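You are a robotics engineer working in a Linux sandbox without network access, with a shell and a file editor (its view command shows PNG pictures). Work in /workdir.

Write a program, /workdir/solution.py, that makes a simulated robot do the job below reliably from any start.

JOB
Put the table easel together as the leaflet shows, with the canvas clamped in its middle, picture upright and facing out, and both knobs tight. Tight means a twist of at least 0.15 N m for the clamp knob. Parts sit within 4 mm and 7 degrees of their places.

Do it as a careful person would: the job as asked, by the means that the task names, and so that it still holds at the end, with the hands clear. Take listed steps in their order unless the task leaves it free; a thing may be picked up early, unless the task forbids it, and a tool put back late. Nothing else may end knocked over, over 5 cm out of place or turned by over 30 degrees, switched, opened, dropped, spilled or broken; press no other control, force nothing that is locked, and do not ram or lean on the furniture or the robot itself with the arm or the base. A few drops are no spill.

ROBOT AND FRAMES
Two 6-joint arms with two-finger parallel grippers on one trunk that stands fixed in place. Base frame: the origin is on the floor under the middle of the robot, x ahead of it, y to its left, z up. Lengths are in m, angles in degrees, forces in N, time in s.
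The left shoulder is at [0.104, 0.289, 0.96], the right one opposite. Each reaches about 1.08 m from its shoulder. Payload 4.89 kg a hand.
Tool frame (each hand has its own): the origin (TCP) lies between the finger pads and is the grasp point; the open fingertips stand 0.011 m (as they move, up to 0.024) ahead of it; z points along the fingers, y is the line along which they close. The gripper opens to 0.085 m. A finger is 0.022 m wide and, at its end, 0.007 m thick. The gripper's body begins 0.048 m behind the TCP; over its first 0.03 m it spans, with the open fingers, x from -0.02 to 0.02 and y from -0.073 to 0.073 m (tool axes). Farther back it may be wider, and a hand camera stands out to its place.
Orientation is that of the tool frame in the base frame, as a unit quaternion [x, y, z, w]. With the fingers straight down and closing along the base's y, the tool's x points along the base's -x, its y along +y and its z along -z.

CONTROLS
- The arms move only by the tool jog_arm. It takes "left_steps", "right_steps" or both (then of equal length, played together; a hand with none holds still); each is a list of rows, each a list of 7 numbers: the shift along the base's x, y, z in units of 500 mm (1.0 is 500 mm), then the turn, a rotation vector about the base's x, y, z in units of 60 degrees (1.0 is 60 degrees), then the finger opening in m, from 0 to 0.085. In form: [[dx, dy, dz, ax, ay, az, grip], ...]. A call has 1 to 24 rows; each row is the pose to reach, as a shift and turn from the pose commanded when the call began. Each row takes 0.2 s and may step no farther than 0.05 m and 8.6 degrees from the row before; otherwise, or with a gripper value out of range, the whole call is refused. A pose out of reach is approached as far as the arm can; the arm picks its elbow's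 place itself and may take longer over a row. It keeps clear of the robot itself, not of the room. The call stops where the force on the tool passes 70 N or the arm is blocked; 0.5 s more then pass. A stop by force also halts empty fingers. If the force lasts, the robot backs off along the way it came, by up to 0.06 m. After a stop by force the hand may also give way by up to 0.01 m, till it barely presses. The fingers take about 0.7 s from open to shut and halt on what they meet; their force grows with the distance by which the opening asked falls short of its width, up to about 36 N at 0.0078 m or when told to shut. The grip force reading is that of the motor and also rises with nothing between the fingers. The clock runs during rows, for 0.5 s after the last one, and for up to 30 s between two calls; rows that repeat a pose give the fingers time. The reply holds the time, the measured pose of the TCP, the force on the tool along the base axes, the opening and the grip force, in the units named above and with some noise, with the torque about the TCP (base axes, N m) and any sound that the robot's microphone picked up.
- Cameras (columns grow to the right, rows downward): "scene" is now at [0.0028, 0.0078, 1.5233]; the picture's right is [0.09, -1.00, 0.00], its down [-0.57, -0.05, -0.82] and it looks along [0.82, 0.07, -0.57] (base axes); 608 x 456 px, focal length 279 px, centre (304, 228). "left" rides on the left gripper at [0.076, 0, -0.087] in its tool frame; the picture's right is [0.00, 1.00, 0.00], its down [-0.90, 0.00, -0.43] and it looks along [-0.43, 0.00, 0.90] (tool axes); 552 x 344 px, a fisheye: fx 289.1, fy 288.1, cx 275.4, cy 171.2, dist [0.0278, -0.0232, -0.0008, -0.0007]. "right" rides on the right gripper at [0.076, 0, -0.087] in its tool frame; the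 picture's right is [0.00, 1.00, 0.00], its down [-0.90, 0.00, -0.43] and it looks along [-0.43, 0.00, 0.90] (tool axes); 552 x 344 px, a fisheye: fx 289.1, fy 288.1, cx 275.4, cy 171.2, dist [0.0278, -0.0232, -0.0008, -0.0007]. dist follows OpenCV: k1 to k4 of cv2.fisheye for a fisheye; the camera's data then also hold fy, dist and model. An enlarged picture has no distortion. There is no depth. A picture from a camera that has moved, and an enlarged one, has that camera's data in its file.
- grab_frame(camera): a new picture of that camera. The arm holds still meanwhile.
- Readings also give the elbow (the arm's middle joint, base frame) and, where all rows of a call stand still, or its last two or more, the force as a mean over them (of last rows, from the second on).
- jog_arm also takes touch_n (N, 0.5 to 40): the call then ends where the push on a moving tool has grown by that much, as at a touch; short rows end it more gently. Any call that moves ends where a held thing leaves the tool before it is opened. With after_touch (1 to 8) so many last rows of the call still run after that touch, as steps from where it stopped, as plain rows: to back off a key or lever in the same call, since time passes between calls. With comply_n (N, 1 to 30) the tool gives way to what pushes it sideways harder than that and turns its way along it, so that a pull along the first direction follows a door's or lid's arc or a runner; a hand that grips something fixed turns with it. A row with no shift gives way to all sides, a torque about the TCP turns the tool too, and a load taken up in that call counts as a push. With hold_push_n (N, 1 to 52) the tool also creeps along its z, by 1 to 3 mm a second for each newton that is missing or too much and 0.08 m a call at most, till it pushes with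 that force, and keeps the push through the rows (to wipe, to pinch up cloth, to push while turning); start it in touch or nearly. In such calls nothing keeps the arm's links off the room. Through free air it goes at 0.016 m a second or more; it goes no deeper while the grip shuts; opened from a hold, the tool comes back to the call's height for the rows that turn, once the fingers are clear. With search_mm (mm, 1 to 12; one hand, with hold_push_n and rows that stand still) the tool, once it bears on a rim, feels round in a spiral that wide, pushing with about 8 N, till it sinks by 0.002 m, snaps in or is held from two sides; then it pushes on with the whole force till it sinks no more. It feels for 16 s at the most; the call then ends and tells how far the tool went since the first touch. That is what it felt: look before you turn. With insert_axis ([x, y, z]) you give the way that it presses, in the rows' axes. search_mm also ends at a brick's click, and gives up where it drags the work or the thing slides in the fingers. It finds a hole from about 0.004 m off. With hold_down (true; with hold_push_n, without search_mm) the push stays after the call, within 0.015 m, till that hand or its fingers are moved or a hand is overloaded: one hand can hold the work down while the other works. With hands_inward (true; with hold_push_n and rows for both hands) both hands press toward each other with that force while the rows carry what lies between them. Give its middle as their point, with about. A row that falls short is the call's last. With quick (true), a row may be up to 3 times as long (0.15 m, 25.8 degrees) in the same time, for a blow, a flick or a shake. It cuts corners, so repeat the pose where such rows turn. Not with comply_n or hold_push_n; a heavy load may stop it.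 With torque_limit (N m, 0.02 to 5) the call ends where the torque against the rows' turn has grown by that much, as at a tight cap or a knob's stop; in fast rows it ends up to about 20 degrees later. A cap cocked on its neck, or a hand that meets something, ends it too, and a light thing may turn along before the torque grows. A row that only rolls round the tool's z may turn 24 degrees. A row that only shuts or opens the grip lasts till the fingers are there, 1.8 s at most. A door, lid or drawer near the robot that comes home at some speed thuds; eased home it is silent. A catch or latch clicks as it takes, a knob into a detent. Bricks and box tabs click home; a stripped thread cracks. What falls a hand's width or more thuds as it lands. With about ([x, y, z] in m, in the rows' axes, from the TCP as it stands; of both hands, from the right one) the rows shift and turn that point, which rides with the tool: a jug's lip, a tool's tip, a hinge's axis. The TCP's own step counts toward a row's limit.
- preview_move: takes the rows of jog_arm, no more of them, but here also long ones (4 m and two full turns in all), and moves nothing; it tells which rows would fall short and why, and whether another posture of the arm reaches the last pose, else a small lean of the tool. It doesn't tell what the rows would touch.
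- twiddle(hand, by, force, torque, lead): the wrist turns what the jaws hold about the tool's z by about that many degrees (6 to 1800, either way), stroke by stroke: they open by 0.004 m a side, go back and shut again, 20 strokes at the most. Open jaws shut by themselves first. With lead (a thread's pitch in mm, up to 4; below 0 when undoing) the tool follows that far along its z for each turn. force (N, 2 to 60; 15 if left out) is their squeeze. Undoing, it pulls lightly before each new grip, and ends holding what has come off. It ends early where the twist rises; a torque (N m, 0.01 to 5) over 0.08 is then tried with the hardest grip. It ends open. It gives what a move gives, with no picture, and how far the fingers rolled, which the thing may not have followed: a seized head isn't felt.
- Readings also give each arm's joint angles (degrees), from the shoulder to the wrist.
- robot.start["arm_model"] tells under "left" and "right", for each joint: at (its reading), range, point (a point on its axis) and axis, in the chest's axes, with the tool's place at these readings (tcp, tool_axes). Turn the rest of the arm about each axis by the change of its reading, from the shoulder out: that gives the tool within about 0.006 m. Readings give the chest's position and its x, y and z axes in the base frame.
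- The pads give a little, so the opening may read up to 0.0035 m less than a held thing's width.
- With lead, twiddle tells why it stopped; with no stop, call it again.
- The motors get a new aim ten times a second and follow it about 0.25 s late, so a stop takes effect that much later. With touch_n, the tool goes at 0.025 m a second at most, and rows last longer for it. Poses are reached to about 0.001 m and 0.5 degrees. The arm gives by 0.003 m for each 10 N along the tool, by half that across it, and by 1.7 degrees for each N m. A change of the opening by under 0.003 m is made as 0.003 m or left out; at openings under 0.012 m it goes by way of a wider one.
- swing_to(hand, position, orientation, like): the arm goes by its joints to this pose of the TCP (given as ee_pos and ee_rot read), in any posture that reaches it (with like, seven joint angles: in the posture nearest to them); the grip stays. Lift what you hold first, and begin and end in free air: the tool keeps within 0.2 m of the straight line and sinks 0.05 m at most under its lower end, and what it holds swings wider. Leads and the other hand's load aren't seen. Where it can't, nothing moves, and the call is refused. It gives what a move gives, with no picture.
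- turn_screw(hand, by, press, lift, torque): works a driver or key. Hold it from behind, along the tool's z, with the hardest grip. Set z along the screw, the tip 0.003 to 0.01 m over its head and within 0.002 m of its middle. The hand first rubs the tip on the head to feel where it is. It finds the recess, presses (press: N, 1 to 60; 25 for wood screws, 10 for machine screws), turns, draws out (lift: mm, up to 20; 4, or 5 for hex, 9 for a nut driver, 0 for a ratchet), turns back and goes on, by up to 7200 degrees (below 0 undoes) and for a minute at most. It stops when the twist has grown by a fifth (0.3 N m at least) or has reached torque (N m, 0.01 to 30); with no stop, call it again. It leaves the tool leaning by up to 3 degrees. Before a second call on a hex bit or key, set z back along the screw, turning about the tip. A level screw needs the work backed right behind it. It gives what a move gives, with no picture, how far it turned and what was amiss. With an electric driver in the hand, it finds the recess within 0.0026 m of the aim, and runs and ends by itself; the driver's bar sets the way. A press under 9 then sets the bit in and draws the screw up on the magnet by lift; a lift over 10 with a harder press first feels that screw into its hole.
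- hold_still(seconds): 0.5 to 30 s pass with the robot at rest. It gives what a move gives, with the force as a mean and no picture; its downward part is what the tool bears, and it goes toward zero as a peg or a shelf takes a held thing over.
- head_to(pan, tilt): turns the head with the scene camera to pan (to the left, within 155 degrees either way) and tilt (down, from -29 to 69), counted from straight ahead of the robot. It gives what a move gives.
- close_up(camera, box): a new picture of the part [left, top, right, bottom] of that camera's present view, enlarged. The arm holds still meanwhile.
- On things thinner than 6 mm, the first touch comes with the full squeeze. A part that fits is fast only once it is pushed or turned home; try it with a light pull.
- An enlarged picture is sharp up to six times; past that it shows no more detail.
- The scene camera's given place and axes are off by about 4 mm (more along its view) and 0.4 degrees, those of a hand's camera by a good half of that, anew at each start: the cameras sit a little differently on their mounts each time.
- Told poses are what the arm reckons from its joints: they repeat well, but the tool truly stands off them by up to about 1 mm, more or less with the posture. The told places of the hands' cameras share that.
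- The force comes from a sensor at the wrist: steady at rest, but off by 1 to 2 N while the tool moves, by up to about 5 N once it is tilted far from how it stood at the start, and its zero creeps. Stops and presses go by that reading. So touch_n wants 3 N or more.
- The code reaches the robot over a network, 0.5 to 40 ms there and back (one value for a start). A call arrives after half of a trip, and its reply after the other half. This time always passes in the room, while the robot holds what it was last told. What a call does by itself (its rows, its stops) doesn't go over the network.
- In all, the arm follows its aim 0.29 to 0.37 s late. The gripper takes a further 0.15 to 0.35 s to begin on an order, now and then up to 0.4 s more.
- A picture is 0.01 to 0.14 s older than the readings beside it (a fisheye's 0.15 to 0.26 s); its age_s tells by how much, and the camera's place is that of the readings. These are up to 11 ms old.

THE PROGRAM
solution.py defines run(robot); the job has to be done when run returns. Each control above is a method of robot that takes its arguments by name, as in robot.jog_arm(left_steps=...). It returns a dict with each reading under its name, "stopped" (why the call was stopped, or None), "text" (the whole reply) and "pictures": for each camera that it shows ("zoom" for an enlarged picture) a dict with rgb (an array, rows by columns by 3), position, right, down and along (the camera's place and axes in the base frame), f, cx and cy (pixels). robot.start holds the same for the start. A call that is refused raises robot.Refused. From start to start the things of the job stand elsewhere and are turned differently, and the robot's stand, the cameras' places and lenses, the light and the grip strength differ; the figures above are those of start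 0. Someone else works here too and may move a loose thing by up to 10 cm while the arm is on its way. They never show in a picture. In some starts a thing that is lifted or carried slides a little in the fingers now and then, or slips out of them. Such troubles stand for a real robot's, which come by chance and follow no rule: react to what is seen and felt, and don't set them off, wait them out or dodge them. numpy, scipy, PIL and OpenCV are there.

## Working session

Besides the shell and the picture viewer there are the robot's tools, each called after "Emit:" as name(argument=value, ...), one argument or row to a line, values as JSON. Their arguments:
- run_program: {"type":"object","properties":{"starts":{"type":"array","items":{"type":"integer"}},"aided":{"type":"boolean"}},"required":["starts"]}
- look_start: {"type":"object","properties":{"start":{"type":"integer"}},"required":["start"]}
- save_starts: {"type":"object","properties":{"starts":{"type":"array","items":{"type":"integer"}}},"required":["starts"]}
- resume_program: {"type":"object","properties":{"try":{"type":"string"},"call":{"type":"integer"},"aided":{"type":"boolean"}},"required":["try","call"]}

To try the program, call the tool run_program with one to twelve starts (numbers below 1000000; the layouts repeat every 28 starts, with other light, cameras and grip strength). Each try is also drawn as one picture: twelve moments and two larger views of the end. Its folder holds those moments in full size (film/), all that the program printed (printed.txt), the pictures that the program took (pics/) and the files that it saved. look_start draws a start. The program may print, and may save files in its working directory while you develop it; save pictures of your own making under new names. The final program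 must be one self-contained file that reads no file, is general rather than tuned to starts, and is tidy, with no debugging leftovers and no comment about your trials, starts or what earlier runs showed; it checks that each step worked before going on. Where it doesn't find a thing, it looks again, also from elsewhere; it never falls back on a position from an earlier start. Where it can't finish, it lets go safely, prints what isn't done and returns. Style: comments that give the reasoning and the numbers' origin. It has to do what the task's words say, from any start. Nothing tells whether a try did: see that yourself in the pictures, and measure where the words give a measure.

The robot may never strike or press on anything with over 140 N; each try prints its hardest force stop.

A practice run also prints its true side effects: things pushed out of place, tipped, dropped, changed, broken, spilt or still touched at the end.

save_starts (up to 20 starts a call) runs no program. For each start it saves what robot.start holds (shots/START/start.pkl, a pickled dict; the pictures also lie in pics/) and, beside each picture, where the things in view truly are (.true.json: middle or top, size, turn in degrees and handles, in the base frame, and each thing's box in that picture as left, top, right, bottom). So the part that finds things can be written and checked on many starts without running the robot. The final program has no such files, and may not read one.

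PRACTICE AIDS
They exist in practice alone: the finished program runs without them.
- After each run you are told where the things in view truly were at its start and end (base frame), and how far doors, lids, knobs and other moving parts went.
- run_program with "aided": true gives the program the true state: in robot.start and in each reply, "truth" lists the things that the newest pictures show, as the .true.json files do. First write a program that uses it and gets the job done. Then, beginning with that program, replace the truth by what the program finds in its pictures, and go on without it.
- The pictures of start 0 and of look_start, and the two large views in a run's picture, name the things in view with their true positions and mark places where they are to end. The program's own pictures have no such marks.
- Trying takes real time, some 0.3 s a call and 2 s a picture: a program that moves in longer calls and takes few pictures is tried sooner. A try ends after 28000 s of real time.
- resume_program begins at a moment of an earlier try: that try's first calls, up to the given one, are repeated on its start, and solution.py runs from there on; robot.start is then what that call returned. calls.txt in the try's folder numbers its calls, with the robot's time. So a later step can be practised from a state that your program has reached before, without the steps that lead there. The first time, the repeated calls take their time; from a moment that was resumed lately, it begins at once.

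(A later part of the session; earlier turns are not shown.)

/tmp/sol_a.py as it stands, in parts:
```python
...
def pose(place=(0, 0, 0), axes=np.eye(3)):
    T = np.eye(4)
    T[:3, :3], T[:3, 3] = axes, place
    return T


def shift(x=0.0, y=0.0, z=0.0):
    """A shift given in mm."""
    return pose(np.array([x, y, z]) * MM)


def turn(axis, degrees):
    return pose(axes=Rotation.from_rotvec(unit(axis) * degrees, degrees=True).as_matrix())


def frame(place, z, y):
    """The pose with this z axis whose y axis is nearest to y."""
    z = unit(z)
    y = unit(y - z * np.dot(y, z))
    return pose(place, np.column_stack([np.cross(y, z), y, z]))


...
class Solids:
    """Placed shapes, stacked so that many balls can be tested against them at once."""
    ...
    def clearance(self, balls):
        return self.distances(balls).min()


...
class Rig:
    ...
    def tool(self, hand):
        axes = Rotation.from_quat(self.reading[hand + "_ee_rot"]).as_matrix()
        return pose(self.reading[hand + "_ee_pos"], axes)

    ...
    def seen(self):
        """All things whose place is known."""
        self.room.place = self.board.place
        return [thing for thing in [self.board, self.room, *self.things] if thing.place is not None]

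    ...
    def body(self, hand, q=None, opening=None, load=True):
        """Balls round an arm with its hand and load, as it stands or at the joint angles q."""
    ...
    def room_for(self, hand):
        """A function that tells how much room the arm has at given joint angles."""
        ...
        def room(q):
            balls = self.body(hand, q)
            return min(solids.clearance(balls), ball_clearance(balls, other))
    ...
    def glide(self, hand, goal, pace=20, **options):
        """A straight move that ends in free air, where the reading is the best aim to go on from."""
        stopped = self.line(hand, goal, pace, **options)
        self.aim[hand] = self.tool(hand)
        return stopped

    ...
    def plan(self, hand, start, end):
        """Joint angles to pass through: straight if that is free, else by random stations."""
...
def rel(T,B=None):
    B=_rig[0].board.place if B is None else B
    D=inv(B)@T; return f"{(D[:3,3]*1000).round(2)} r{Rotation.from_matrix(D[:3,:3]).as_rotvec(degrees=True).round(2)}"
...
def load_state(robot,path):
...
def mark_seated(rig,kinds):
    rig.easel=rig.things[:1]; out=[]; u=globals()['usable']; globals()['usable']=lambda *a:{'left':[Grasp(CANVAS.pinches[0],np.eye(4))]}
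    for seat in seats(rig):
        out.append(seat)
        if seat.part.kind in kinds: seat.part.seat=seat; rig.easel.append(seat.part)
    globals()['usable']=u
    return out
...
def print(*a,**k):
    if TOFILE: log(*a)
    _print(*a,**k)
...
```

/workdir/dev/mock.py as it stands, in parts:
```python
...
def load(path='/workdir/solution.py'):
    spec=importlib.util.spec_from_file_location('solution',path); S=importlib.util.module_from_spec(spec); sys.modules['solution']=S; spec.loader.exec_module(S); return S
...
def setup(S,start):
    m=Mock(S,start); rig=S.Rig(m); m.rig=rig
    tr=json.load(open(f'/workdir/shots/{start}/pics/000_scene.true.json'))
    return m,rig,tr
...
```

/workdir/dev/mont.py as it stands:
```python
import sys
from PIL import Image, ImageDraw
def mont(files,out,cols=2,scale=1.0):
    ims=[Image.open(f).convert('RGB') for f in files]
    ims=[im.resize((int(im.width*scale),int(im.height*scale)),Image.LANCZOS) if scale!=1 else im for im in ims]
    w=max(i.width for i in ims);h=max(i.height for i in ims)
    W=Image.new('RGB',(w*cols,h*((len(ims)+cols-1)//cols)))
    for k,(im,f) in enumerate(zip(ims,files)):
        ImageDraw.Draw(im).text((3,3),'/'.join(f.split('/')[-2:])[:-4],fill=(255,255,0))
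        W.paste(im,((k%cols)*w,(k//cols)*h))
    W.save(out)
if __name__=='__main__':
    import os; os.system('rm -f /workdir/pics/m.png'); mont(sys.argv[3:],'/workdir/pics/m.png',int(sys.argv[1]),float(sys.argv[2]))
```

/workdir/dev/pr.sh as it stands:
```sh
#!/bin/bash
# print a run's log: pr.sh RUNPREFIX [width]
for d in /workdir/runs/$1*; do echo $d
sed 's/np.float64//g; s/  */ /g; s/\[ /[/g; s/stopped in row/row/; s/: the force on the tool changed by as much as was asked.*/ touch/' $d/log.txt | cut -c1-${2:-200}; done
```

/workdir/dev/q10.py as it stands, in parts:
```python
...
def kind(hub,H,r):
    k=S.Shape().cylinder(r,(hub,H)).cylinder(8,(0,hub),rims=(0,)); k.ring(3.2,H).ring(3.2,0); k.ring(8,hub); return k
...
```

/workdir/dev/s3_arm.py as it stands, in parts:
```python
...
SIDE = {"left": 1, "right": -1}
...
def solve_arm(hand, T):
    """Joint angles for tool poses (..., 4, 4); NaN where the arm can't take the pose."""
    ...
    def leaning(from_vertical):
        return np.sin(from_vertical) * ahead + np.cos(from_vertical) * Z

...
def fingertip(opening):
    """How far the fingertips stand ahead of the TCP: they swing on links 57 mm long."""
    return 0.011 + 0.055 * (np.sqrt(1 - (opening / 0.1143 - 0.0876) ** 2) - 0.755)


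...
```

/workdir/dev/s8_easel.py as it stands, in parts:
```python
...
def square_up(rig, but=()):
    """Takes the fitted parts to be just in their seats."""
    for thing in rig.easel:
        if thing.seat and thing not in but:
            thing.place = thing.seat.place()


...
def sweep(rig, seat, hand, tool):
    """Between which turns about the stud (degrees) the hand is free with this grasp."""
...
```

```bash
cd /workdir/dev; ./pr.sh 031_start92 150 | sed -n '/1804s c784/,/1968s/p'; ls /workdir/runs/031_start92/v*c{7[89],8}*.jpg; sed -n '805,845p' /workdir/runs/031_start92/calls.txt | cut -c1-150
```

```text
[1804s c784] pressed pegs
[1804s c784] sweep [-65, 35]
[1804s c784] sweep [-80, 50]
[1804s c784] sweep [-80, 45]
[1813s c790] on stud 2.14
[1822s c794] stroke -130 0.02 [0.3 0.4 0.2]
[1832s c798] stroke -130 -0.01 [0.2 0.3 2.3]
[1843s c802] stroke -130 0.02 [0.6 -0.3 0.8]
[1853s c806] stroke -130 0.07 [0.2 -0.1 0.6]
[1864s c810] stroke -130 0.0 [0.9 0.2 0.6]
[1872s c814] stroke -60 0.15 [-0.2 0.2 0.5]
[1880s c818] stroke -60 0.62 [-2.4 1.6 1.4]
[1893s c826] STOP jog_arm row 21 (left hand) touch
[1903s c830] STOP jog_arm row 22 (left hand) touch
[1910s c831] pressed pegs
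[1910s c831] sweep [-65, 35]
[1910s c831] sweep [-80, 50]
[1910s c831] sweep [-80, 45]
[1919s c837] on stud 0.36
[1922s c840] STOP jog_arm row 8 (left hand): the held thing left the tool; the commanded pose is now the measured one
[1926s c841] stroke -60 -0.03 [-0.4 1.9 1.7]
[1938s c849] STOP jog_arm row 22 (left hand) touch
[1948s c853] STOP jog_arm row 23 (left hand) touch
[1955s c854] pressed pegs
[1955s c854] sweep [-65, 35]
[1955s c854] sweep [-80, 50]
[1955s c854] sweep [-80, 45]
[1964s c860] on stud -0.63
[1968s c862] Setback: a knob isn't on its stud.
/workdir/runs/031_start92/v003_left_c8.jpg
/workdir/runs/031_start92/v034_scene_c78.jpg
/workdir/runs/031_start92/v035_left_c82.jpg
/workdir/runs/031_start92/v036_left_c84.jpg
/workdir/runs/031_start92/v037_right_c87.jpg
/workdir/runs/031_start92/v038_right_c89.jpg
/workdir/runs/031_start92/v140_left_c790.jpg
/workdir/runs/031_start92/v141_left_c837.jpg
/workdir/runs/031_start92/v142_left_c860.jpg
/workdir/runs/031_start92/v143_left_c869.jpg
/workdir/runs/031_start92/v144_left_c871.jpg
/workdir/runs/031_start92/v145_left_c877.jpg
/workdir/runs/031_start92/v146_left_c886.jpg
/workdir/runs/031_start92/v147_left_c888.jpg
/workdir/runs/031_start92/v148_left_c894.jpg
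805 1852.1 s jog_arm
806 1853.3 s jog_arm
807 1857.3 s jog_arm
808 1858.5 s jog_arm
809 1862.6 s jog_arm
810 1863.8 s jog_arm
811 1867.4 s jog_arm
812 1868.6 s jog_arm
813 1871.0 s jog_arm
814 1872.2 s jog_arm
815 1874.6 s jog_arm
816 1876.0 s jog_arm
817 1878.5 s jog_arm
818 1879.7 s jog_arm
819 1881.9 s jog_arm
820 1883.7 s jog_arm
821 1886.7 s jog_arm
822 1887.7 s jog_arm
823 1889.7 s jog_arm
824 1891.0 s jog_arm
825 1892.8 s jog_arm
826 1897.5 s jog_arm
827 1899.3 s jog_arm
828 1901.2 s jog_arm
829 1903.0 s jog_arm
830 1907.8 s jog_arm
831 1909.7 s jog_arm
832 1911.3 s jog_arm
833 1912.9 s jog_arm
834 1914.9 s jog_arm
835 1916.1 s jog_arm
836 1918.8 s jog_arm
837 1918.8 s close_up
838 1920.8 s jog_arm
839 1922.2 s jog_arm
840 1924.3 s jog_arm
841 1925.8 s jog_arm
842 1928.0 s jog_arm
843 1929.2 s jog_arm
844 1931.5 s jog_arm
845 1932.4 s jog_arm
```

```bash
cd /workdir/runs/031_start92; PYTHONPATH=.:$PYTHONPATH python3 /workdir/dev/mont.py 3 0.8 v140_left_c790.jpg v141_left_c837.jpg v142_left_c860.jpg v143_left_c869.jpg v145_left_c877.jpg v148_left_c894.jpg
```

```text
(no output)
```

View /workdir/pics/m.png

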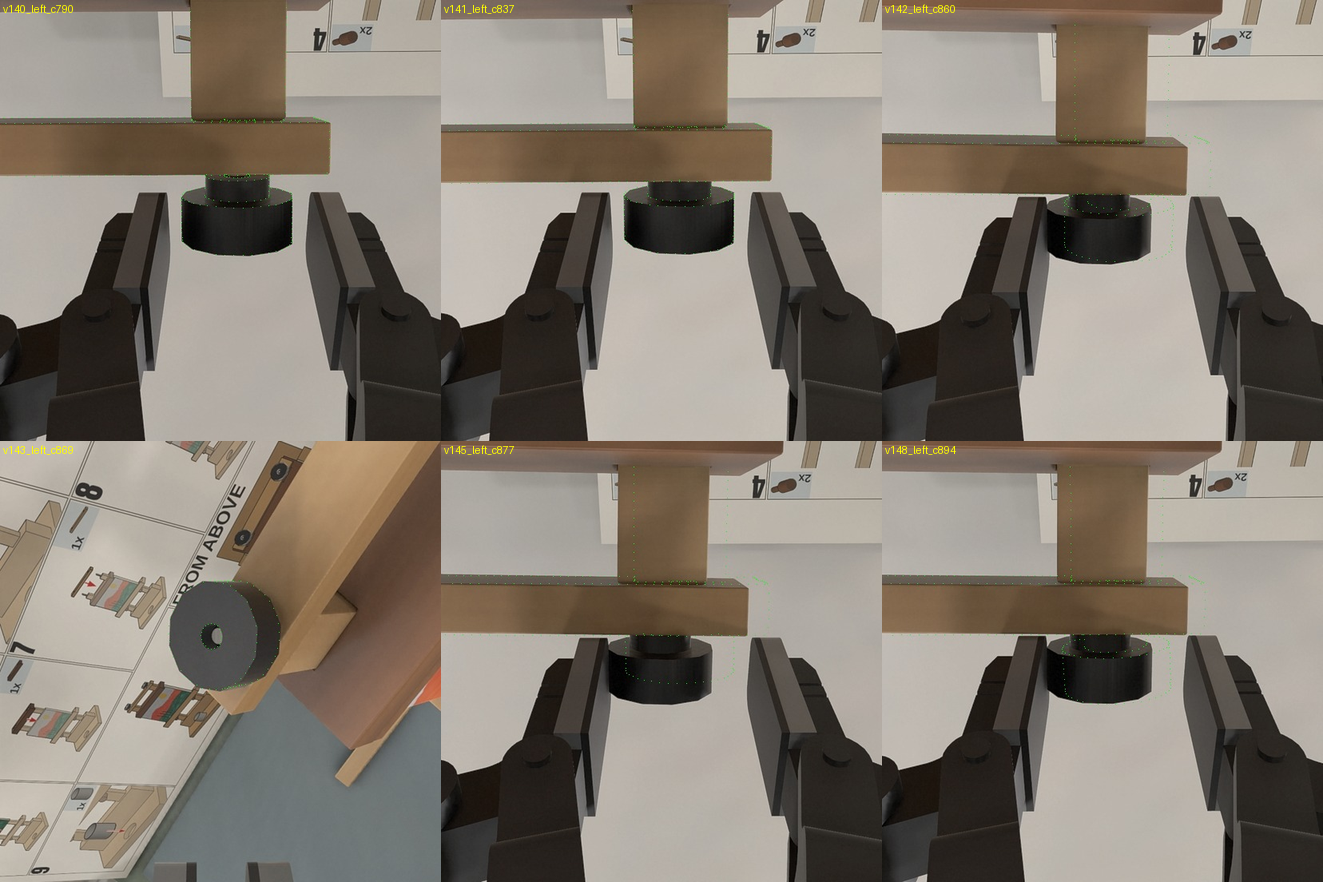

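```bash
cd /workdir/dev; sed -n '911,923p' /workdir/runs/031_start92/calls.txt | cut -c1-150; ls /workdir/runs/031_start92/film/; for s in 89 96; do ./pr.sh 031_start$s 170 | grep -B14 -A1 "Setback: the upright" | cut -c1-150; done
```

```text
911 2072.9 s close_up
912 2074.9 s jog_arm
913 2076.2 s jog_arm
914 2079.0 s jog_arm
915 2080.2 s jog_arm
916 2082.2 s jog_arm
917 2083.6 s jog_arm
918 2086.7 s jog_arm
919 2087.9 s jog_arm
920 2089.9 s jog_arm
921 2091.0 s jog_arm
922 2093.0 s hold_still
923 2095.6 s jog_arm
00_0s.png
01_35s.png
02_148s.png
03_259s.png
04_381s.png
05_540s.png
06_825s.png
07_1127s.png
08_1394s.png
09_1632s.png
10_2009s.png
11_2275s.png
[220s c79] DONE upright cpu 8
[220s c79] saved state0.pkl
[220s c79] == usable upright {'left': [0.3, 0.5], 'right': [0.34, 0.56, 0.71, 0.72]} 0.1s
[220s c79] pick ('left', (0.022), '[-14.65 0. 118.93] r[0. 105. 0.]', array([0., 0., 1.]), 'skew', 0, 'passes', 0) 0.0s
[238s c87] see_lying True [-149.97 205.02 15.32] r[-0. 89.94 0. ]
[244s c90] take True left 0.022 24.3 [-0.45 0. -0.64] r[0. 0.09 0. ]
[258s c97] carry [0.67 1.08 53.14] r[0.39 -0.08 -0.05] F[-0.78 -0.6 -3.08] T[-0.01 -0.41 0.08]
[268s c102] see_held 0.9 [(0.98, 149.0), (0.96, 110.0), (0.59, 55.0)] grasp [-16.41 -0.29 120.46] r[-0.11 105.11 -0.08]
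[268s c102] joint [1.73 0.99 52.07] r[0.5 -0.11 -0.02] F[-0.79 -0.6 -2.98] T[-0.03 -0.4 0.1 ] []
[272s c103] carry [0.66 0.88 52.98] r[0.01 -0.21 0.01] F[-0.26 -0.9 -3.09] T[-0.01 -0.39 0.12]
[274s c104] carry [-1.09 -0.87 42.86] r[-0.15 0.3 0.01] F[-1.26 -0.3 -2.66] T[-0.05 -0.36 0.06]
[274s c105] STOP jog_arm row 9 (left hand) touch
[276s c105] slide [-1.09 -0.77 40.01] r[-0.15 0.21 0.01] F[-0.72 -0.4 -1.65] T[-0.04 -0.47 0.07]
[293s c106] feel [0.55 -1.22 38.42] r[0.24 -0.62 1.46] F[1.34 2.5 3.89] T[0.25 -0.7 0.11] ["left joints allow a turn about the tool's z of: [170.0, -1
[293s c106] Setback: the upright didn't go in.
[297s c108] slide [-2.04 -4.13 48.7 ] r[-0.16 0.46 -0.15] F[-0.6 -0.6 -2.95] T[-0.02 -0.37 0.08]
[297s c108] == usable upright {'left': [0.3, 0.5], 'right': [0.34, 0.56, 0.71, 0.72]} 0.1s
[308s c112] carry [-0.49 0.11 52.72] r[0.17 0.3 -0. ] F[-0.58 -0.9 -3.05] T[-0.02 -0.38 0.13]
[320s c118] see_held 0.9 [(0.97, 143.0), (0.96, 106.0), (0.61, 57.0)] grasp [-17.07 -0.42 118.15] r[-0.24 103.47 -0.53]
[320s c118] joint [-3.07 1.2 54.43] r[0.57 1.95 0.13] F[-0.32 -0.7 -2.8 ] T[-0.03 -0.37 0.08] []
[323s c119] carry [1.35 -0.14 53.15] r[-0. -0.38 -0.09] F[-1.11 -0.5 -2.94] T[-0.02 -0.39 0.08]
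[325s c120] carry [-0.37 0.18 42.83] r[-0.16 0.2 0.08] F[-0.3 -1. -2.9] T[-0.02 -0.36 0.14]
[325s c121] STOP jog_arm row 6 (left hand) touch
[326s c121] slide [-0.54 0.12 41.67] r[-0.08 0.04 -0.01] F[-0.11 -0.6 -1.65] T[-0.03 -0.46 0.11]
[344s c122] feel [1.44 -0.19 39.75] r[0.45 -1.04 1.28] F[2.2 1.6 4.76] T[0.18 -0.76 0.08] ["left joints allow a turn about the tool's z of: [170.0, -1
[344s c122] Setback: the upright didn't go in.
[348s c124] slide [-1.3 -2.63 48.85] r[0.01 0.04 0.23] F[-0.97 -0.5 -3.72] T[-0.04 -0.52 0.06]
[264s c87] DONE upright cpu 8
[264s c87] saved state0.pkl
[264s c87] == usable upright {'left': [0.3, 0.5], 'right': []} 0.0s
[264s c87] pick ('left', (0.022), '[-14.65 0. 118.93] r[0. 105. 0.]', array([0., 0., 1.]), 'skew', 0, 'passes', 0) 0.0s
[284s c96] see_lying True [-149.42 204.04 14.96] r[0.05 89.88 -0.03]
[290s c99] take True left 0.0221 30.9 [0.17 0. -0.36] r[0. 0.07 0. ]
[304s c105] carry [0.91 -0.63 53.61] r[-0.2 -0.16 -0.06] F[0.98 -0.3 0.18] T[0.03 0.22 0. ]
[311s c109] see_held 0.89 [(0.9, 176.0), (0.99, 106.0), (0.65, 51.0)] grasp [-15.99 0.5 118.05] r[0.69 104.93 -0.73]
[311s c109] joint [1.78 -0.71 54.32] r[-0.15 -0. 0.79] F[1.33 0.3 0.54] T[0. 0.27 -0.06] []
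[315s c110] carry [-0.17 -0.14 52.56] r[0.05 0.15 -0.11] F[1.72 -0.3 0.61] T[0.05 0.29 0.01]
[316s c111] carry [-0.38 -0.2 43.57] r[-0.03 -0. -0.02] F[1.72 -0.1 0.61] T[0.03 0.27 -0.02]
[316s c112] STOP jog_arm row 10 (left hand) touch
[319s c112] slide [-0.5 0.32 40.3 ] r[0.14 -0.01 -0.03] F[1.61 0.01 1.81] T[0.03 0.22 -0.06]
[336s c113] feel [-1.07 -0.76 39.12] r[-0.17 -1.09 -1.23] F[3.16 -1.18 9.09] T[-0.1 0.05 -0.04] ["left joints allow a turn about the tool's z of: [170
[336s c113] Setback: the upright didn't go in.
[340s c115] slide [-2.41 1.03 48.88] r[0.13 -0.26 -0.03] F[1.97 -0.5 0.35] T[0.07 0.27 0.03]
--
[358s c123] see_held 0.89 [(0.91, 145.0), (0.98, 102.0), (0.67, 57.0)] grasp [-15.47 -0.01 115.96] r[0.06 102.67 -0.43]
[358s c123] joint [-5.24 1.52 54.15] r[0.12 2.41 -0.57] F[1.85 -0.39 0.43] T[0.05 0.29 0.02] []
[361s c124] carry [0. -0.39 52.84] r[-0.03 0.09 -0.08] F[1.56 0.01 1.5 ] T[0.04 0.41 -0.03]
[361s c127] see_held 0.91 [(0.91, 152.0), (0.98, 106.0), (0.76, 51.0)] grasp [-15.7 -0.03 116.28] r[-0. 102.63 -0.39]
[361s c127] joint [0.22 -0.55 52.52] r[-0. 0.12 -0.17] F[1.56 0.01 1.5 ] T[0.04 0.41 -0.03] []
[364s c128] carry [0.12 0.45 53.62] r[-0. 0.12 -0.17] F[1.8 0. 0.73] T[0.05 0.31 -0.03]
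[366s c129] carry [0.48 -0.61 42.87] r[0.01 -0.45 0.32] F[1.34 0.2 0.44] T[0.01 0.26 -0.08]
[366s c130] STOP jog_arm row 8 (left hand) touch
[368s c130] slide [0.13 -0.81 40.27] r[0.01 -0.45 0.32] F[2.16 0.01 2.11] T[0.01 0.26 -0.06]
[368s c131] STOP jog_arm row 4 (left hand): it sank and bears again, or is held from two sides; the commanded pose is now the measured one
[373s c131] feel [1.7 1.27 7.63] r[0.91 -0.96 0.7 ] F[2.01 1. 0.66] T[0. 0.31 -0.03] ["left joints allow a turn about the tool's z of: [170.0, -170.0]
[374s c132] slide [1.55 1.18 7.49] r[0.83 -1.12 0.62] F[2.58 0.71 6.04] T[0.01 0.3 -0.04]
[374s c133] STOP jog_arm row 7 (left hand) touch
[376s c133] slide [2.14 1.14 6.98] r[0.75 -1.21 0.71] F[2.67 -0.09 2.1 ] T[0.03 0.35 0.01]
[376s c133] Setback: the upright isn't home.
[383s c135] slide [2.51 0.42 53.05] r[0.75 -1.37 0.71] F[1.67 0.9 0.3 ] T[0.01 0.24 -0.17]
```

```bash
cd /workdir/dev; for s in 95 96; do ./pr.sh 031_start$s 170 | grep -A60 "usable cup" | grep -v "see_held\|best_fit" | cut -c1-150 | head -48; done;  ./pr.sh 031_start96 170 | grep -B12 -A14 "isn't on its stud" | cut -c1-150
```

```text
[1786s c799] == usable cup {'left': [0.2, 0.4, 0.55, 0.82, 1.09, 1.42], 'right': [0.2, 0.22, 0.4, 0.45, 0.55, 0.73]} 0.1s
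[1786s c799] pick ('right', 0.04, '[-2.49 -4.31 41.67] r[-81.04 140.36 14.29]', array([0., 0., 1.]), 'skew', 0, 'passes', 0) 0.1s
[1795s c803] see_lying True [-127.3 -394.89 0.1 ] r[0.61 0.14 71.15]
[1801s c806] take True right 0.0391 23.8 [-0.17 -0. -0.12] r[0. -0.35 0. ]
[1813s c810] carry [-0.34 0.07 21. ] r[-0.04 0.13 0.21] F[-0.91 0.59 0.5 ] T[-0.07 -0.03 -0.05]
[1817s c814] joint [-1.22 -0.07 21.04] r[-0.79 -0.38 0.34] F[-0.51 0.49 0. ] T[-0.07 -0.02 -0.06] []
[1820s c815] carry [0. -0.28 20.74] r[-0.24 -0.26 -0.15] F[-1.12 0.78 0.1 ] T[-0.1 -0.08 -0.08]
[1822s c816] carry [-0.15 0.87 12.1 ] r[0.11 0.33 -0.2 ] F[-0.29 -0.41 -0.2 ] T[0.08 -0.02 -0.01]
[1822s c817] STOP jog_arm row 14 (right hand) touch
[1825s c817] slide [0.14 0.67 5.1 ] r[0.11 0.33 -0.2 ] F[-0.61 0.59 1.5 ] T[-0.05 -0.09 -0.04]
[1825s c818] STOP jog_arm row 6 (right hand) touch
[1827s c818] slide [0.14 0.67 5. ] r[0.11 0.33 -0.2 ] F[-0.9 -0.02 1.4 ] T[-0.01 -0.12 -0.03]
[1827s c818] Setback: the cup isn't home.
[1831s c820] slide [-0.03 0.38 21. ] r[0.11 0.33 -0.2 ] F[-0.91 0.48 -0.4 ] T[-0.04 -0.1 -0.07]
[1831s c820] == usable cup {'left': [0.2, 0.4, 0.55, 0.84, 1.11, 1.43], 'right': [0.2, 0.22, 0.4, 0.45, 0.55, 0.72]} 0.1s
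[1838s c823] carry [0.19 -0.38 21.35] r[0.27 -0.24 0.29] F[-0.81 0.28 0.4 ] T[-0.02 -0.05 -0.03]
[1843s c827] joint [0.09 -0.68 21.48] r[0.15 -0.36 0.31] F[-0.91 0.38 0.1 ] T[-0.05 -0.07 -0.04] []
[1846s c828] carry [-0.02 0.02 21.38] r[-0.36 -0.38 -0.13] F[-0.8 -0.02 -0.7 ] T[0.02 -0.11 -0.04]
[1848s c829] carry [0.36 -0.32 11.64] r[-0.01 0.21 -0.18] F[-0.61 0.39 0.3 ] T[-0.05 -0.03 -0.04]
[1851s c830] slide [0.45 -0.33 3.94] r[-0.01 0.21 -0.18] F[-1.01 0.38 0.5 ] T[-0.03 -0.05 -0.03]
[1851s c831] STOP jog_arm row 10 (right hand) touch
[1854s c831] slide [0.24 -0.13 1.04] r[-0.01 0.21 -0.18] F[-0.61 0.39 1.3 ] T[-0.06 -0.06 -0.04]
[1857s c836] seat [0.33 -0.42 -0.85] r[-0.09 -0.1 -0.32] True
[1857s c836] DONE cup cpu 12
[1857s c836] saved state10.pkl
[1857s c836] The easel is put together, and both knobs are tight.
[2378s c1034] == usable cup {'left': [0.2, 0.4, 0.55], 'right': [0.4, 0.43, 0.56, 0.71]} 0.1s
[2378s c1034] pick ('left', 0.04, '[3.52 -3.52 41.67] r[-157.19 65.11 27.72]', array([0., 0., 1.]), 'skew', 0, 'passes', 0) 0.0s
[2395s c1039] see_lying True [-97.86 -378.07 0.79] r[0.39 -0.04 -175.01]
[2401s c1042] take True left 0.0392 30.4 [-0.13 0. -0.51] r[0. -0.32 0. ]
[2410s c1045] carry [0.01 -0. 21.08] r[-0.3 0.31 0.17] F[1.84 -0.81 0.7 ] T[0.18 0.31 0.08]
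[2416s c1049] joint [0.68 -0.11 21.36] r[0.28 -0.47 0.25] F[1.62 -0.42 0.3 ] T[0.1 0.27 0.03] []
[2420s c1050] carry [0.22 0.31 21.02] r[0.25 -0.03 -0.34] F[1.7 0.08 0.3 ] T[0.06 0.26 0.04]
[2421s c1051] carry [-0.55 0.03 11.82] r[0.17 -0.03 0.11] F[1.36 -1.23 0.21] T[0.22 0.23 0.09]
[2421s c1052] STOP jog_arm row 14 (left hand) touch
[2425s c1052] slide [-0.23 -0.17 5.52] r[0.17 -0.03 0.11] F[2.41 -0.18 1.3 ] T[0.08 0.26 0.05]
[2425s c1053] STOP jog_arm row 6 (left hand) touch
[2427s c1053] slide [-0.23 -0.17 5.52] r[0.17 -0.03 0.11] F[2.3 0.02 1.7 ] T[0.07 0.29 0.05]
[2427s c1053] Setback: the cup isn't home.
[2431s c1055] slide [-0.16 -0.02 21.02] r[0.17 -0.03 0.11] F[2.04 -0.7 -0.9 ] T[0.15 0.28 0.06]
[2431s c1055] == usable cup {'left': [0.2, 0.4, 0.55], 'right': [0.4, 0.43, 0.56, 0.71]} 0.1s
[2440s c1058] carry [-0.06 -0.16 20.92] r[-0.3 -0.04 0.15] F[1.53 -0.52 1.1 ] T[0.15 0.29 0.04]
[2446s c1062] joint [0.2 -0.02 21.24] r[-0.18 -0.01 0.17] F[1.43 -0.53 0.7 ] T[0.15 0.25 0.06] []
[2449s c1063] carry [0.21 0.07 20.93] r[0.13 0.11 -0.24] F[1.82 -0.31 0.8 ] T[0.11 0.33 0.03]
[2450s c1064] carry [-0.36 -0.18 11.93] r[0.13 0.11 -0.24] F[2.24 -0.79 -0.2 ] T[0.15 0.32 0.07]
[2450s c1065] STOP jog_arm row 14 (left hand) touch
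[2454s c1065] slide [-0.06 -0.09 5.73] r[0.11 0.11 -0.13] F[2.22 -0.29 1.6 ] T[0.1 0.31 0.06]
[2454s c1066] STOP jog_arm row 6 (left hand) touch
[2456s c1066] slide [-0.06 -0.09 5.73] r[0.13 0.11 -0.24] F[2.21 -0.19 1.9 ] T[0.09 0.31 0.05]
[2456s c1066] Setback: the cup isn't home.
[2460s c1068] slide [-0.08 -0.05 21.13] r[0.11 0.11 -0.13] F[2.02 -0.3 -0.4 ] T[0.1 0.29 0.03]
[2460s c1068] == usable cup {'left': [0.2, 0.4, 0.55], 'right': [0.4, 0.43, 0.56, 0.71]} 0.1s
[2468s c1071] carry [0.09 0.33 21.04] r[0.16 -0. 0.23] F[1.9 -0. 0.5] T[0.05 0.31 0.04]
[2475s c1075] joint [-0.17 -0.04 21.09] r[-0.37 -0.81 0.32] F[1.34 -0.83 0.2 ] T[0.17 0.22 0.07] []
[2478s c1076] carry [0.09 0.16 20.73] r[0.05 -0.22 -0.19] F[1.41 -0.23 0.5 ] T[0.1 0.27 0.03]
[2480s c1077] carry [0.17 0.04 11.7 ] r[-0.17 0.25 0.35] F[1.83 -0.51 0. ] T[0.13 0.3 0.06]
[2483s c1078] slide [0.09 -0.18 4.2 ] r[-0.17 0.25 0.35] F[1.63 -0.62 0.5 ] T[0.13 0.29 0.06]
[2483s c1079] STOP jog_arm row 12 (left hand) touch
[2486s c1079] slide [0.37 -0.16 0.41] r[-0.14 0.13 0.24] F[1.75 -0.91 1.3 ] T[0.19 0.21 0.06]
[2490s c1084] seat [0.24 -0.38 -0.48] r[0.01 -0.01 -0.09] True
[2490s c1084] DONE cup cpu 13
[2490s c1084] saved state10.pkl
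[2490s c1084] The easel is put together, and both knobs are tight.
[2142s c921] on stud 0.21
[2151s c925] stroke -60 0.02 [-2. 4.4 5.2]
[2159s c929] stroke -60 0.01 [-3.3 5.8 3.9]
[2163s c932] STOP jog_arm row 8 (left hand): the held thing left the tool; the commanded pose is now the measured one
[2167s c933] stroke -60 0.08 [-2.3 0.1 0.2]
[2179s c941] STOP jog_arm row 22 (left hand) touch
[2197s c946] pressed pegs
[2197s c946] sweep [-60, 40]
[2197s c946] sweep [-70, 45]
[2197s c946] sweep [-65, 40]
[2207s c952] on stud 0.21
[2215s c956] stroke -60 0.12 [-3.2 4.6 4.9]
[2219s c958] Setback: a knob isn't on its stud.
[2240s c967] best_fit knob 2 1 2 0.86 [100.23 53.24 307.46] r[0.41 10.37 -0.55]
[2240s c967] confirm knob True
[2240s c967] sweep [-60, 40]
[2240s c967] sweep [-70, 45]
[2240s c967] sweep [-65, 40]
[2254s c973] on stud 0.22
[2262s c977] stroke -60 0.14 [-2.8 4. 3.1]
[2270s c981] stroke -60 -0.07 [-2.5 4.9 3.9]
[2279s c985] stroke -60 -0.05 [-3.1 5. 4.4]
[2288s c989] stroke -60 0.05 [-3.1 3.8 4.3]
[2300s c997] STOP jog_arm row 20 (left hand) touch
[2318s c1002] pressed pegs
[2318s c1002] sweep [-60, 40]
[2318s c1002] sweep [-70, 45]
```

```bash
cd /workdir/dev; ./pr.sh 031_start96 170 | sed -n '/DONE top rail/,/usable cup/p' | grep -v "touch$\|sweep\|pressed\|see_\|saved" | cut -c1-170; for s in 85 89 95 99 100; do echo $s; ./pr.sh 031_start$s 170 | grep -B5 "DONE knob" | grep "stroke\|seat" | cut -c1-100; done
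```

```text
[1039s c431] DONE top rail cpu 16
[1086s c449] pegs home True ['[0.18 0.26 -1.04] r[-0.39 0.03 -0. ]', '[-0.04 0.24 -1.04] r[0.02 -0.02 0. ]'] base [-0.26 -0.99 -0.03] r[0.04 -0.05 0.23]
[1086s c449] == usable knob {'left': [0.08, 0.2, 0.35], 'right': []} 0.0s
[1086s c449] pick ('right', 0.028, '[0. -0. 26.33] r[-166.3 68.88 0. ]', array([0., 0., 1.]), 'skew', 0, 'passes', 1) 1.8s
[1104s c456] take True right 0.028 30.6 [0.5 -0. -0.58] r[-0. 0.05 0. ]
[1124s c465] take True left 0.0275 30.6 [-0.43 0. 0.37] r[-0. -0.2 0. ]
[1128s c467] handed to left [-99.53 -46.9 92.19] r[24.64 15.95 -105.49]
[1143s c473] carry [1.12 0.18 19.78] r[-0.1 -0.03 -0.05] F[1.7 -0.8 1.83] T[0.07 0.38 0.1 ]
[1150s c478] joint [-2.88 -1. 20.41] r[0.01 -0.15 0.08] F[1.61 -0.3 1.72] T[0.06 0.34 0.03] ['[0.03 -54.91 -40.09] r[-0.09 0.44 -0.14]']
[1153s c479] carry [-0.24 0.6 19.89] r[0.01 -0.15 0.08] F[2.1 -1. 1.3] T[0.08 0.31 0.15]
[1161s c482] carry [-0.03 0.1 17.08] r[0.01 -0.15 0.08] F[2.17 -0.7 0.91] T[0.08 0.23 0.11]
[1165s c483] slide [0.41 -0.11 9.23] r[0.01 -0.15 0.08] F[1.79 -0.3 1.86] T[0.07 0.38 0.04]
[1167s c484] slide [-0.27 -0.11 6.86] r[0.01 -0.15 0.08] F[2.27 -0.6 2.56] T[0.06 0.35 0.09]
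[1170s c486] stroke -45 0.04 [-0. -0.2 0. ]
[1181s c493] on stud 5.92
[1189s c497] stroke -95 0.03 [0.4 1.2 0.5]
[1198s c501] stroke -95 0.08 [0.2 0.2 0.5]
[1208s c505] stroke -95 0.02 [0.8 0.7 0.9]
[1217s c509] stroke -95 0.08 [0.4 0.7 0.6]
[1260s c530] on stud 4.92
[1268s c534] stroke -95 0.08 [0.3 0.4 0.4]
[1277s c538] stroke -95 0.01 [0.6 0.6 0.7]
[1286s c542] stroke -95 0.03 [0.8 0.7 0.6]
[1295s c546] stroke -95 0.09 [0.5 0.2 1.1]
[1304s c550] stroke -95 0.08 [0.4 1.7 0.9]
[1314s c554] stroke -95 0.08 [0.8 1.3 0.8]
[1323s c558] stroke -95 0.03 [0.8 1.7 0.5]
[1366s c580] on stud 3.14
[1374s c584] stroke -95 -0.09 [1. 1.7 -0. ]
[1383s c588] stroke -95 0.07 [0.8 0.3 0.8]
[1392s c592] stroke -95 -0.01 [0.8 0.8 0. ]
[1401s c596] stroke -95 0.04 [0.9 1.2 0.9]
[1411s c600] stroke -95 0.02 [1. 1.7 0.7]
[1420s c604] stroke -95 0.08 [0.3 1.4 1. ]
[1429s c608] stroke -95 0.06 [0.4 0.7 1.2]
[1473s c630] on stud 1.39
[1481s c634] stroke -95 0.02 [1. 0.3 0.7]
[1490s c638] stroke -95 0.12 [0.1 1.3 0.6]
[1500s c642] stroke -95 0.09 [0.2 1.5 1.2]
[1509s c646] stroke -95 0.07 [0.9 -0. 0.1]
[1517s c650] stroke -60 0.01 [-0.3 0.9 0.1]
[1524s c654] stroke -60 0.27 [-1.3 -0.1 -0. ]
[1532s c658] stroke -60 0.35 [1. -2.8 1.2]
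[1534s c662] seat [-1.56 0.86 0.08] r[-0.16 0. 1.4 ] True
[1534s c662] DONE knob cpu 25
[1577s c680] pegs home True ['[0.23 0.44 -0.75] r[0.52 0.19 0.01]', '[-0.12 0.32 -0.98] r[0.04 0.12 0. ]'] base [-0.49 -0.48 -0. ] r[0.06 -0.05 -0.44]
[1577s c680] == usable knob {'left': [0.08, 0.2, 0.35], 'right': []} 0.0s
[1577s c680] pick None 7.1s
[1577s c680] any_hold right 0.028 0.042 [61.54 -270.71 31.63] r[16.95 165.77 -1.79] [0. 0. 1.] skew 1 17.0s
[1622s c689] take True right 0.0275 30.7 [-0.62 -0. 0.03] r[-0. 0.12 0. ]
[1624s c690] pick ('right', 0.028, '[-0. -0. 26.33] r[-68.88 166.3 0. ]', array([0., 0., 1.]), 'skew', 0, 'passes', 1) 0.5s
[1639s c695] set_down [42.7 -343.33 1.41] r[0.08 0.02 43.44]
[1646s c700] best_fit knob 2 1 2 0.81 [42.17 -342.28 1.12] r[0.08 0.12 43.44]
[1646s c700] confirm knob True
[1646s c700] pick ('right', 0.028, '[0. -0. 26.33] r[-90. -155.88 -0. ]', array([0., 0., 1.]), 'skew', 0, 'passes', 1) 0.7s
[1661s c706] take True right 0.0259 30.3 [-0.27 -0. -0.01] r[0. 0.14 -0. ]
[1688s c717] take True left 0.0259 30.9 [-0.48 -0. -0.44] r[0. -0.1 -0. ]
[1692s c719] handed to left [-56.85 -287.63 92.02] r[1.73 6.28 -37.75]
[1707s c725] carry [0.57 0.02 19.86] r[-0.39 -0.3 -0.04] F[1.97 -0.88 2.08] T[0.11 0.4 0.13]
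[1714s c730] joint [-2.5 -0.86 20.52] r[-0.34 -0.61 0.02] F[2.26 -0.57 1.54] T[0.1 0.34 0.08] ['[-0.21 55.01 -40.22] r[-0.08 0.55 -0.09]']
[1718s c731] carry [-0.55 -0.39 19.84] r[0.06 -0.03 0.11] F[1.73 -0.08 1.65] T[0.1 0.33 0.01]
[1726s c734] carry [0.43 -0.29 16.77] r[0.14 -0.03 0.03] F[2.71 -0.57 1.83] T[0.07 0.39 0.08]
[1730s c735] slide [0.65 -0.31 9.08] r[0.14 -0.03 0.03] F[1.77 -0.18 1.96] T[0.11 0.38 0.03]
[1732s c736] slide [0.15 -0.22 6.73] r[0.14 0.03 0.03] F[2.49 -0.47 3.01] T[0.14 0.39 0.06]
[1735s c738] stroke -55 -0.01 [1. 1. 1.3]
[1748s c746] on stud 5.85
[1758s c750] stroke -115 0.07 [0.8 0.2 0.2]
[1767s c754] stroke -115 0.01 [0.5 0.3 0.2]
[1778s c758] stroke -115 0.04 [0.3 0.4 0.1]
[1788s c762] stroke -115 0.05 [0.1 0.2 0.1]
[1833s c783] on stud 4.69
[1842s c787] stroke -115 0.04 [0.8 0.4 0. ]
[1852s c791] stroke -115 0.1 [-0.2 0.3 -0.1]
[1861s c795] stroke -115 0.06 [0.6 0.7 0.5]
[1872s c799] stroke -115 0.07 [0.9 0.9 1.8]
[1882s c803] stroke -115 0.08 [0.5 0.3 0.4]
[1892s c807] stroke -115 0.09 [0.7 1.5 0.2]
[1902s c811] stroke -115 0.13 [0.5 0. 0.7]
[1948s c832] on stud 2.54
[1956s c836] stroke -115 -0.01 [1. 1. 0.1]
[1966s c840] stroke -115 0.07 [0.6 0.2 0.7]
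[1976s c844] stroke -115 -0.0 [0.9 1.3 2.6]
[1986s c848] stroke -115 -0.01 [1. 0.4 0.3]
[1996s c852] stroke -115 0.03 [0.8 0.6 0.2]
[2006s c856] stroke -115 0.08 [0.1 0.6 0.4]
[2016s c860] stroke -115 0.01 [1.2 1.7 0.8]
[2063s c882] on stud 0.35
[2070s c886] stroke -60 0.08 [0. 1.8 0.4]
[2078s c890] stroke -60 0.3 [0.7 -0.4 0.1]
[2086s c894] stroke -60 0.21 [-2.6 3.6 2.2]
[2095s c898] stroke -60 0.09 [-2.7 3.7 1.8]
[2099s c901] STOP jog_arm row 8 (left hand): the held thing left the tool; the commanded pose is now the measured one
[2102s c902] stroke -60 0.01 [-1.9 0.5 0.9]
[2142s c921] on stud 0.21
[2151s c925] stroke -60 0.02 [-2. 4.4 5.2]
[2159s c929] stroke -60 0.01 [-3.3 5.8 3.9]
[2163s c932] STOP jog_arm row 8 (left hand): the held thing left the tool; the commanded pose is now the measured one
[2167s c933] stroke -60 0.08 [-2.3 0.1 0.2]
[2207s c952] on stud 0.21
[2215s c956] stroke -60 0.12 [-3.2 4.6 4.9]
[2219s c958] Setback: a knob isn't on its stud.
[2240s c967] best_fit knob 2 1 2 0.86 [100.23 53.24 307.46] r[0.41 10.37 -0.55]
[2240s c967] confirm knob True
[2254s c973] on stud 0.22
[2262s c977] stroke -60 0.14 [-2.8 4. 3.1]
[2270s c981] stroke -60 -0.07 [-2.5 4.9 3.9]
[2279s c985] stroke -60 -0.05 [-3.1 5. 4.4]
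[2288s c989] stroke -60 0.05 [-3.1 3.8 4.3]
[2327s c1008] on stud 0.19
[2334s c1012] stroke -60 0.52 [2.2 -2.6 0.4]
[2336s c1016] seat [-0.84 0.16 0.83] r[0.19 -0.21 2.44] True
[2336s c1016] DONE knob cpu 69
[2378s c1034] pegs home True ['[0.17 0.35 -0.84] r[-0.04 0.17 0.01]', '[-0.04 0.06 -0.74] r[0.18 -0. -0. ]'] base [-0.24 1.34 0. ] r[0.08 -0.04 -2.71]
[2378s c1034] == usable cup {'left': [0.2, 0.4, 0.55], 'right': [0.4, 0.43, 0.56, 0.71]} 0.1s
85
[1261s c577] stroke -110 0.01 [-0.2 -0.1 -0.2]
[1268s c581] stroke -60 0.18 [-0.9 -1.4 -0.3]
[1276s c585] stroke -60 -0.1 [-3.1 1.4 1. ]
[1283s c589] stroke -60 0.19 [0.3 -2.8 0.5]
[1285s c593] seat [-0.58 0.54 0.88] r[-0.26 0.25 1.77] True
[1906s c885] stroke -60 0.15 [-0.1 -2.4 1.1]
[1913s c889] stroke -60 0.12 [0.2 -3. 1.3]
[1920s c893] stroke -60 0.1 [0.7 -2.4 0.4]
[1928s c897] stroke -60 0.17 [0.8 -3. 1.1]
[1930s c901] seat [-0.66 0.45 0.94] r[-0.18 -0.06 1.48] True
89
[1477s c646] stroke -60 -0.0 [-0.2 0.5 -0. ]
[1484s c650] stroke -60 0.27 [1.6 -2.5 0.3]
[1492s c654] stroke -60 0.14 [-1. -0. 0.3]
[1499s c658] stroke -60 0.19 [0.7 -2.6 0.3]
[1501s c662] seat [-0.61 0.3 1.08] r[-0.01 -0.13 1.83] True
[1885s c827] stroke -75 -0.0 [-0.7 3.7 2.2]
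[1893s c831] stroke -60 0.09 [0.1 -2. 2.3]
[1900s c835] stroke -60 0.23 [0.7 -1.6 -0.3]
[1908s c839] stroke -60 0.23 [0.2 -1.3 0. ]
[1911s c843] seat [-0.72 0.51 1.17] r[-0.44 -0.35 1.22] True
95
[1341s c597] stroke -60 0.38 [-2.1 0.2 -0.4]
[1350s c601] stroke -60 0.12 [-2.8 2.3 1.9]
[1358s c605] stroke -60 0.2 [-2.9 2.7 3.6]
[1366s c609] stroke -60 0.3 [-3. 1.8 1.7]
[1368s c613] seat [-1.23 0.47 0.07] r[0.17 -0.14 0.63] True
[1717s c765] stroke -150 -0.01 [1. 0.4 0.1]
[1728s c769] stroke -150 0.03 [0.6 0.6 2.2]
[1737s c773] stroke -60 0.21 [0.1 -0. -0.3]
[1745s c777] stroke -60 0.25 [-2.1 3.4 0. ]
[1747s c781] seat [-0.87 0.6 0.14] r[-0.19 0.07 0.77] True
99
[1332s c578] stroke -60 0.4 [-2.2 1.2 1.1]
[1334s c582] seat [-0.27 0.19 0.11] r[0.16 -0.18 1.54] True
[1870s c815] stroke -60 0.13 [-0.3 -1.8 0.3]
[1878s c819] stroke -60 0.14 [0.5 -1.6 0.5]
[1885s c823] stroke -60 0.11 [-0.2 -1.5 0.2]
[1892s c827] stroke -60 0.2 [0.1 -1.1 -0.1]
[1894s c831] seat [-0.91 0.38 0.24] r[-0.08 -0.38 0.9 ] True
100
[1383s c602] stroke -60 0.07 [-0.7 -0.5 -0.2]
[1390s c606] stroke -60 0.5 [-1.7 -1. 1.3]
[1398s c610] stroke -60 0.18 [-2.7 1.8 2.5]
[1406s c614] stroke -60 0.28 [0.4 -4.1 1.1]
[1408s c618] seat [-0.58 0.41 0.09] r[-0.07 0.34 2.31] True
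[1856s c802] stroke -140 0.01 [-0.4 -0.3 3.6]
[1868s c806] stroke -140 0.1 [-1.2 -0.4 2.6]
[1877s c810] stroke -60 0.41 [0.3 -2.8 -0. ]
[1885s c814] stroke -60 0.43 [1. -1.8 0.8]
[1887s c818] seat [-0.81 0.38 0.89] r[0.02 -0.03 1.31] True
```

```bash
cd /workdir/runs/031_start92; ls | grep -v "^v\|^r[0-9]"; head -3 calls.txt; ls pics | tail -5; grep -n "c92[0-9]\]\|c91[0-9]\]" log.txt | cut -c1-260
```

```text
calls.txt
film
film.png
log.txt
pics
printed.txt
solution.py
state.pkl
state0.pkl
state1.pkl
state10.pkl
state2.pkl
state3.pkl
state4.pkl
state5.pkl
state6.pkl
state7.pkl
state8.pkl
state9.pkl
1 1.2 s head_to
2 2.2 s hold_still
3 2.2 s grab_frame
984_zoom.png
986_zoom.json
986_zoom.png
992_zoom.json
992_zoom.png
402:[2073s c911]   on stud 0.24
403:[2076s c914] STOP jog_arm stopped in row 9 (left hand): the held thing left the tool; the commanded pose is now the measured one
404:[2080s c915]   stroke -60 0.02 [-0.8 -0.1  0.5]
405:[2090s c921] STOP jog_arm stopped in row 3 (left hand): the force on the tool passed its limit at 76 N (the readings are from after the stop); the commanded pose is now the measured one
406:[2091s c921] Setback: the left arm was stopped on its way.
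```

```bash
cd /workdir/dev; cat > /tmp/c.py <<'EOF'
from mock import *
S=load(); S.SAVE=False
m,rig0,_=setup(S,8)
m.start['pictures']
rig=S.load_state(m,'/workdir/runs/031_start92/state8.pkl'); m.rig=rig
seats=S.mark_seated(rig,[S.UPRIGHT,S.PEG,S.LEDGE,S.CANVAS,S.CLAMP,S.RAIL,S.KNOB]); S.square_up(rig)
MM=S.MM
for hand in S.SIDE: rig.aim[hand]=rig.tool(hand)
for hand in S.SIDE: rig.glide(hand, S.frame((0.47, S.SIDE[hand] * 0.5, 1.08), -S.Z, S.Y), 42)
for peg in (t for t in rig.easel if t.kind is S.PEG):
    for out in (30,9,0):
        T=peg.seat.place() @ S.frame((S.PEG_HEAD + out) * MM * S.Z, S.leaning(105), S.Y) @ S.pose((11 * MM, 0, -S.fingertip(0)))
        q=S.solve_arm('left',T); b=rig.body('left',q,opening=0.001)
        print(out,S.rel(T),q.round(),{t.kind.name:round(S.Solids([(t.kind.shape,t.place)]).clearance(b)*1000) for t in rig.seen()})
st=seats[-2]
for g in st.grasps:
    print(S.sweep(rig,st,'left',g.tool))
g=st.grasps[1]
for yaw in (30,10,-10,-30):
  T=st.place()@S.turn(S.Z,yaw)@g.tool@S.shift(z=-40); q0=S.solve_arm('left',T)
  peg=[t for t in rig.easel if t.kind is S.PEG][0]
  T1=peg.seat.place() @ S.frame((S.PEG_HEAD + 30) * MM * S.Z, S.leaning(105), S.Y) @ S.pose((11 * MM, 0, -S.fingertip(0)))
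  way=rig.plan('left',q0,S.solve_arm('left',T1)); room=rig.room_for('left')
  print(yaw,[ (q.round().tolist(),round(room(q)*1000)) for q in way])
EOF
PYTHONPATH=.:$PYTHONPATH python3 /tmp/c.py
```

```text
30 [-23.65 -54.28 112.61] r[ -0.07 115.01   0.04] [ 23.  58.  86. 207. 111.  10.] {'board': 38, 'room': 75, 'base': 46, 'upright': 104, 'peg': 98, 'ledge': 24, 'canvas': 40, 'top rail': 188, 'clamp': 141, 'cup': 183, 'knob': 218}
9 [ -2.97 -54.25 108.96] r[ -0.07 115.01   0.04] [ 22.  60.  82. 205. 110.  10.] {'board': 31, 'room': 67, 'base': 28, 'upright': 93, 'peg': 91, 'ledge': 7, 'canvas': 26, 'top rail': 172, 'clamp': 123, 'cup': 180, 'knob': 205}
0 [  5.9  -54.24 107.39] r[ -0.07 115.01   0.04] [ 22.  60.  81. 204. 110.  10.] {'board': 29, 'room': 65, 'base': 21, 'upright': 90, 'peg': 88, 'ledge': 5, 'canvas': 23, 'top rail': 166, 'clamp': 116, 'cup': 179, 'knob': 199}
30 [-23.78  55.72 112.6 ] r[ -0.07 115.01   0.04] [ 13.  54.  97. 215. 102.   6.] {'board': 38, 'room': 75, 'base': 46, 'upright': 48, 'peg': 30, 'ledge': 24, 'canvas': 40, 'top rail': 188, 'clamp': 141, 'cup': 283, 'knob': 197}
9 [ -3.1   55.75 108.95] r[ -0.07 115.01   0.04] [ 13.  56.  93. 213. 102.   6.] {'board': 31, 'room': 71, 'base': 28, 'upright': 28, 'peg': 9, 'ledge': 7, 'canvas': 26, 'top rail': 172, 'clamp': 123, 'cup': 281, 'knob': 183}
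0 [  5.76  55.76 107.39] r[ -0.07 115.01   0.04] [ 13.  56.  92. 212. 102.   5.] {'board': 29, 'room': 68, 'base': 21, 'upright': 19, 'peg': 0, 'ledge': 5, 'canvas': 23, 'top rail': 166, 'clamp': 116, 'cup': 281, 'knob': 177}
[5s c637]   sweep [-65, 40]
[-65, 40]
[5s c637]   sweep [-85, 50]
[-85, 50]
[5s c637]   sweep [-80, 45]
[-80, 45]
30 [([22.0, 47.0, 60.0, 154.0, 135.0, 28.0], 19), ([24.0, 44.0, 63.0, 152.0, 137.0, 30.0], 50), ([26.0, 41.0, 65.0, 150.0, 138.0, 32.0], 76), ([25.0, 54.0, 93.0, 209.0, 112.0, 11.0], 63), ([23.0, 58.0, 86.0, 207.0, 111.0, 10.0], 25)]
10 [([16.0, 39.0, 75.0, 171.0, 113.0, 12.0], 25), ([17.0, 34.0, 80.0, 171.0, 114.0, 13.0], 62), ([24.0, 54.0, 91.0, 208.0, 112.0, 11.0], 54), ([23.0, 58.0, 86.0, 207.0, 111.0, 10.0], 25)]
-10 [([7.0, 35.0, 83.0, 178.0, 87.0, 0.0], 25), ([7.0, 29.0, 89.0, 178.0, 87.0, 0.0], 62), ([25.0, 54.0, 93.0, 209.0, 112.0, 11.0], 63), ([23.0, 58.0, 86.0, 207.0, 111.0, 10.0], 25)]
-30 [([-1.0, 35.0, 82.0, 174.0, 61.0, -12.0], 24), ([-1.0, 31.0, 90.0, 177.0, 61.0, -12.0], 49), ([-1.0, 27.0, 95.0, 179.0, 61.0, -12.0], 71), ([25.0, 54.0, 93.0, 209.0, 112.0, 11.0], 63), ([23.0, 58.0, 86.0, 207.0, 111.0, 10.0], 25)]
```

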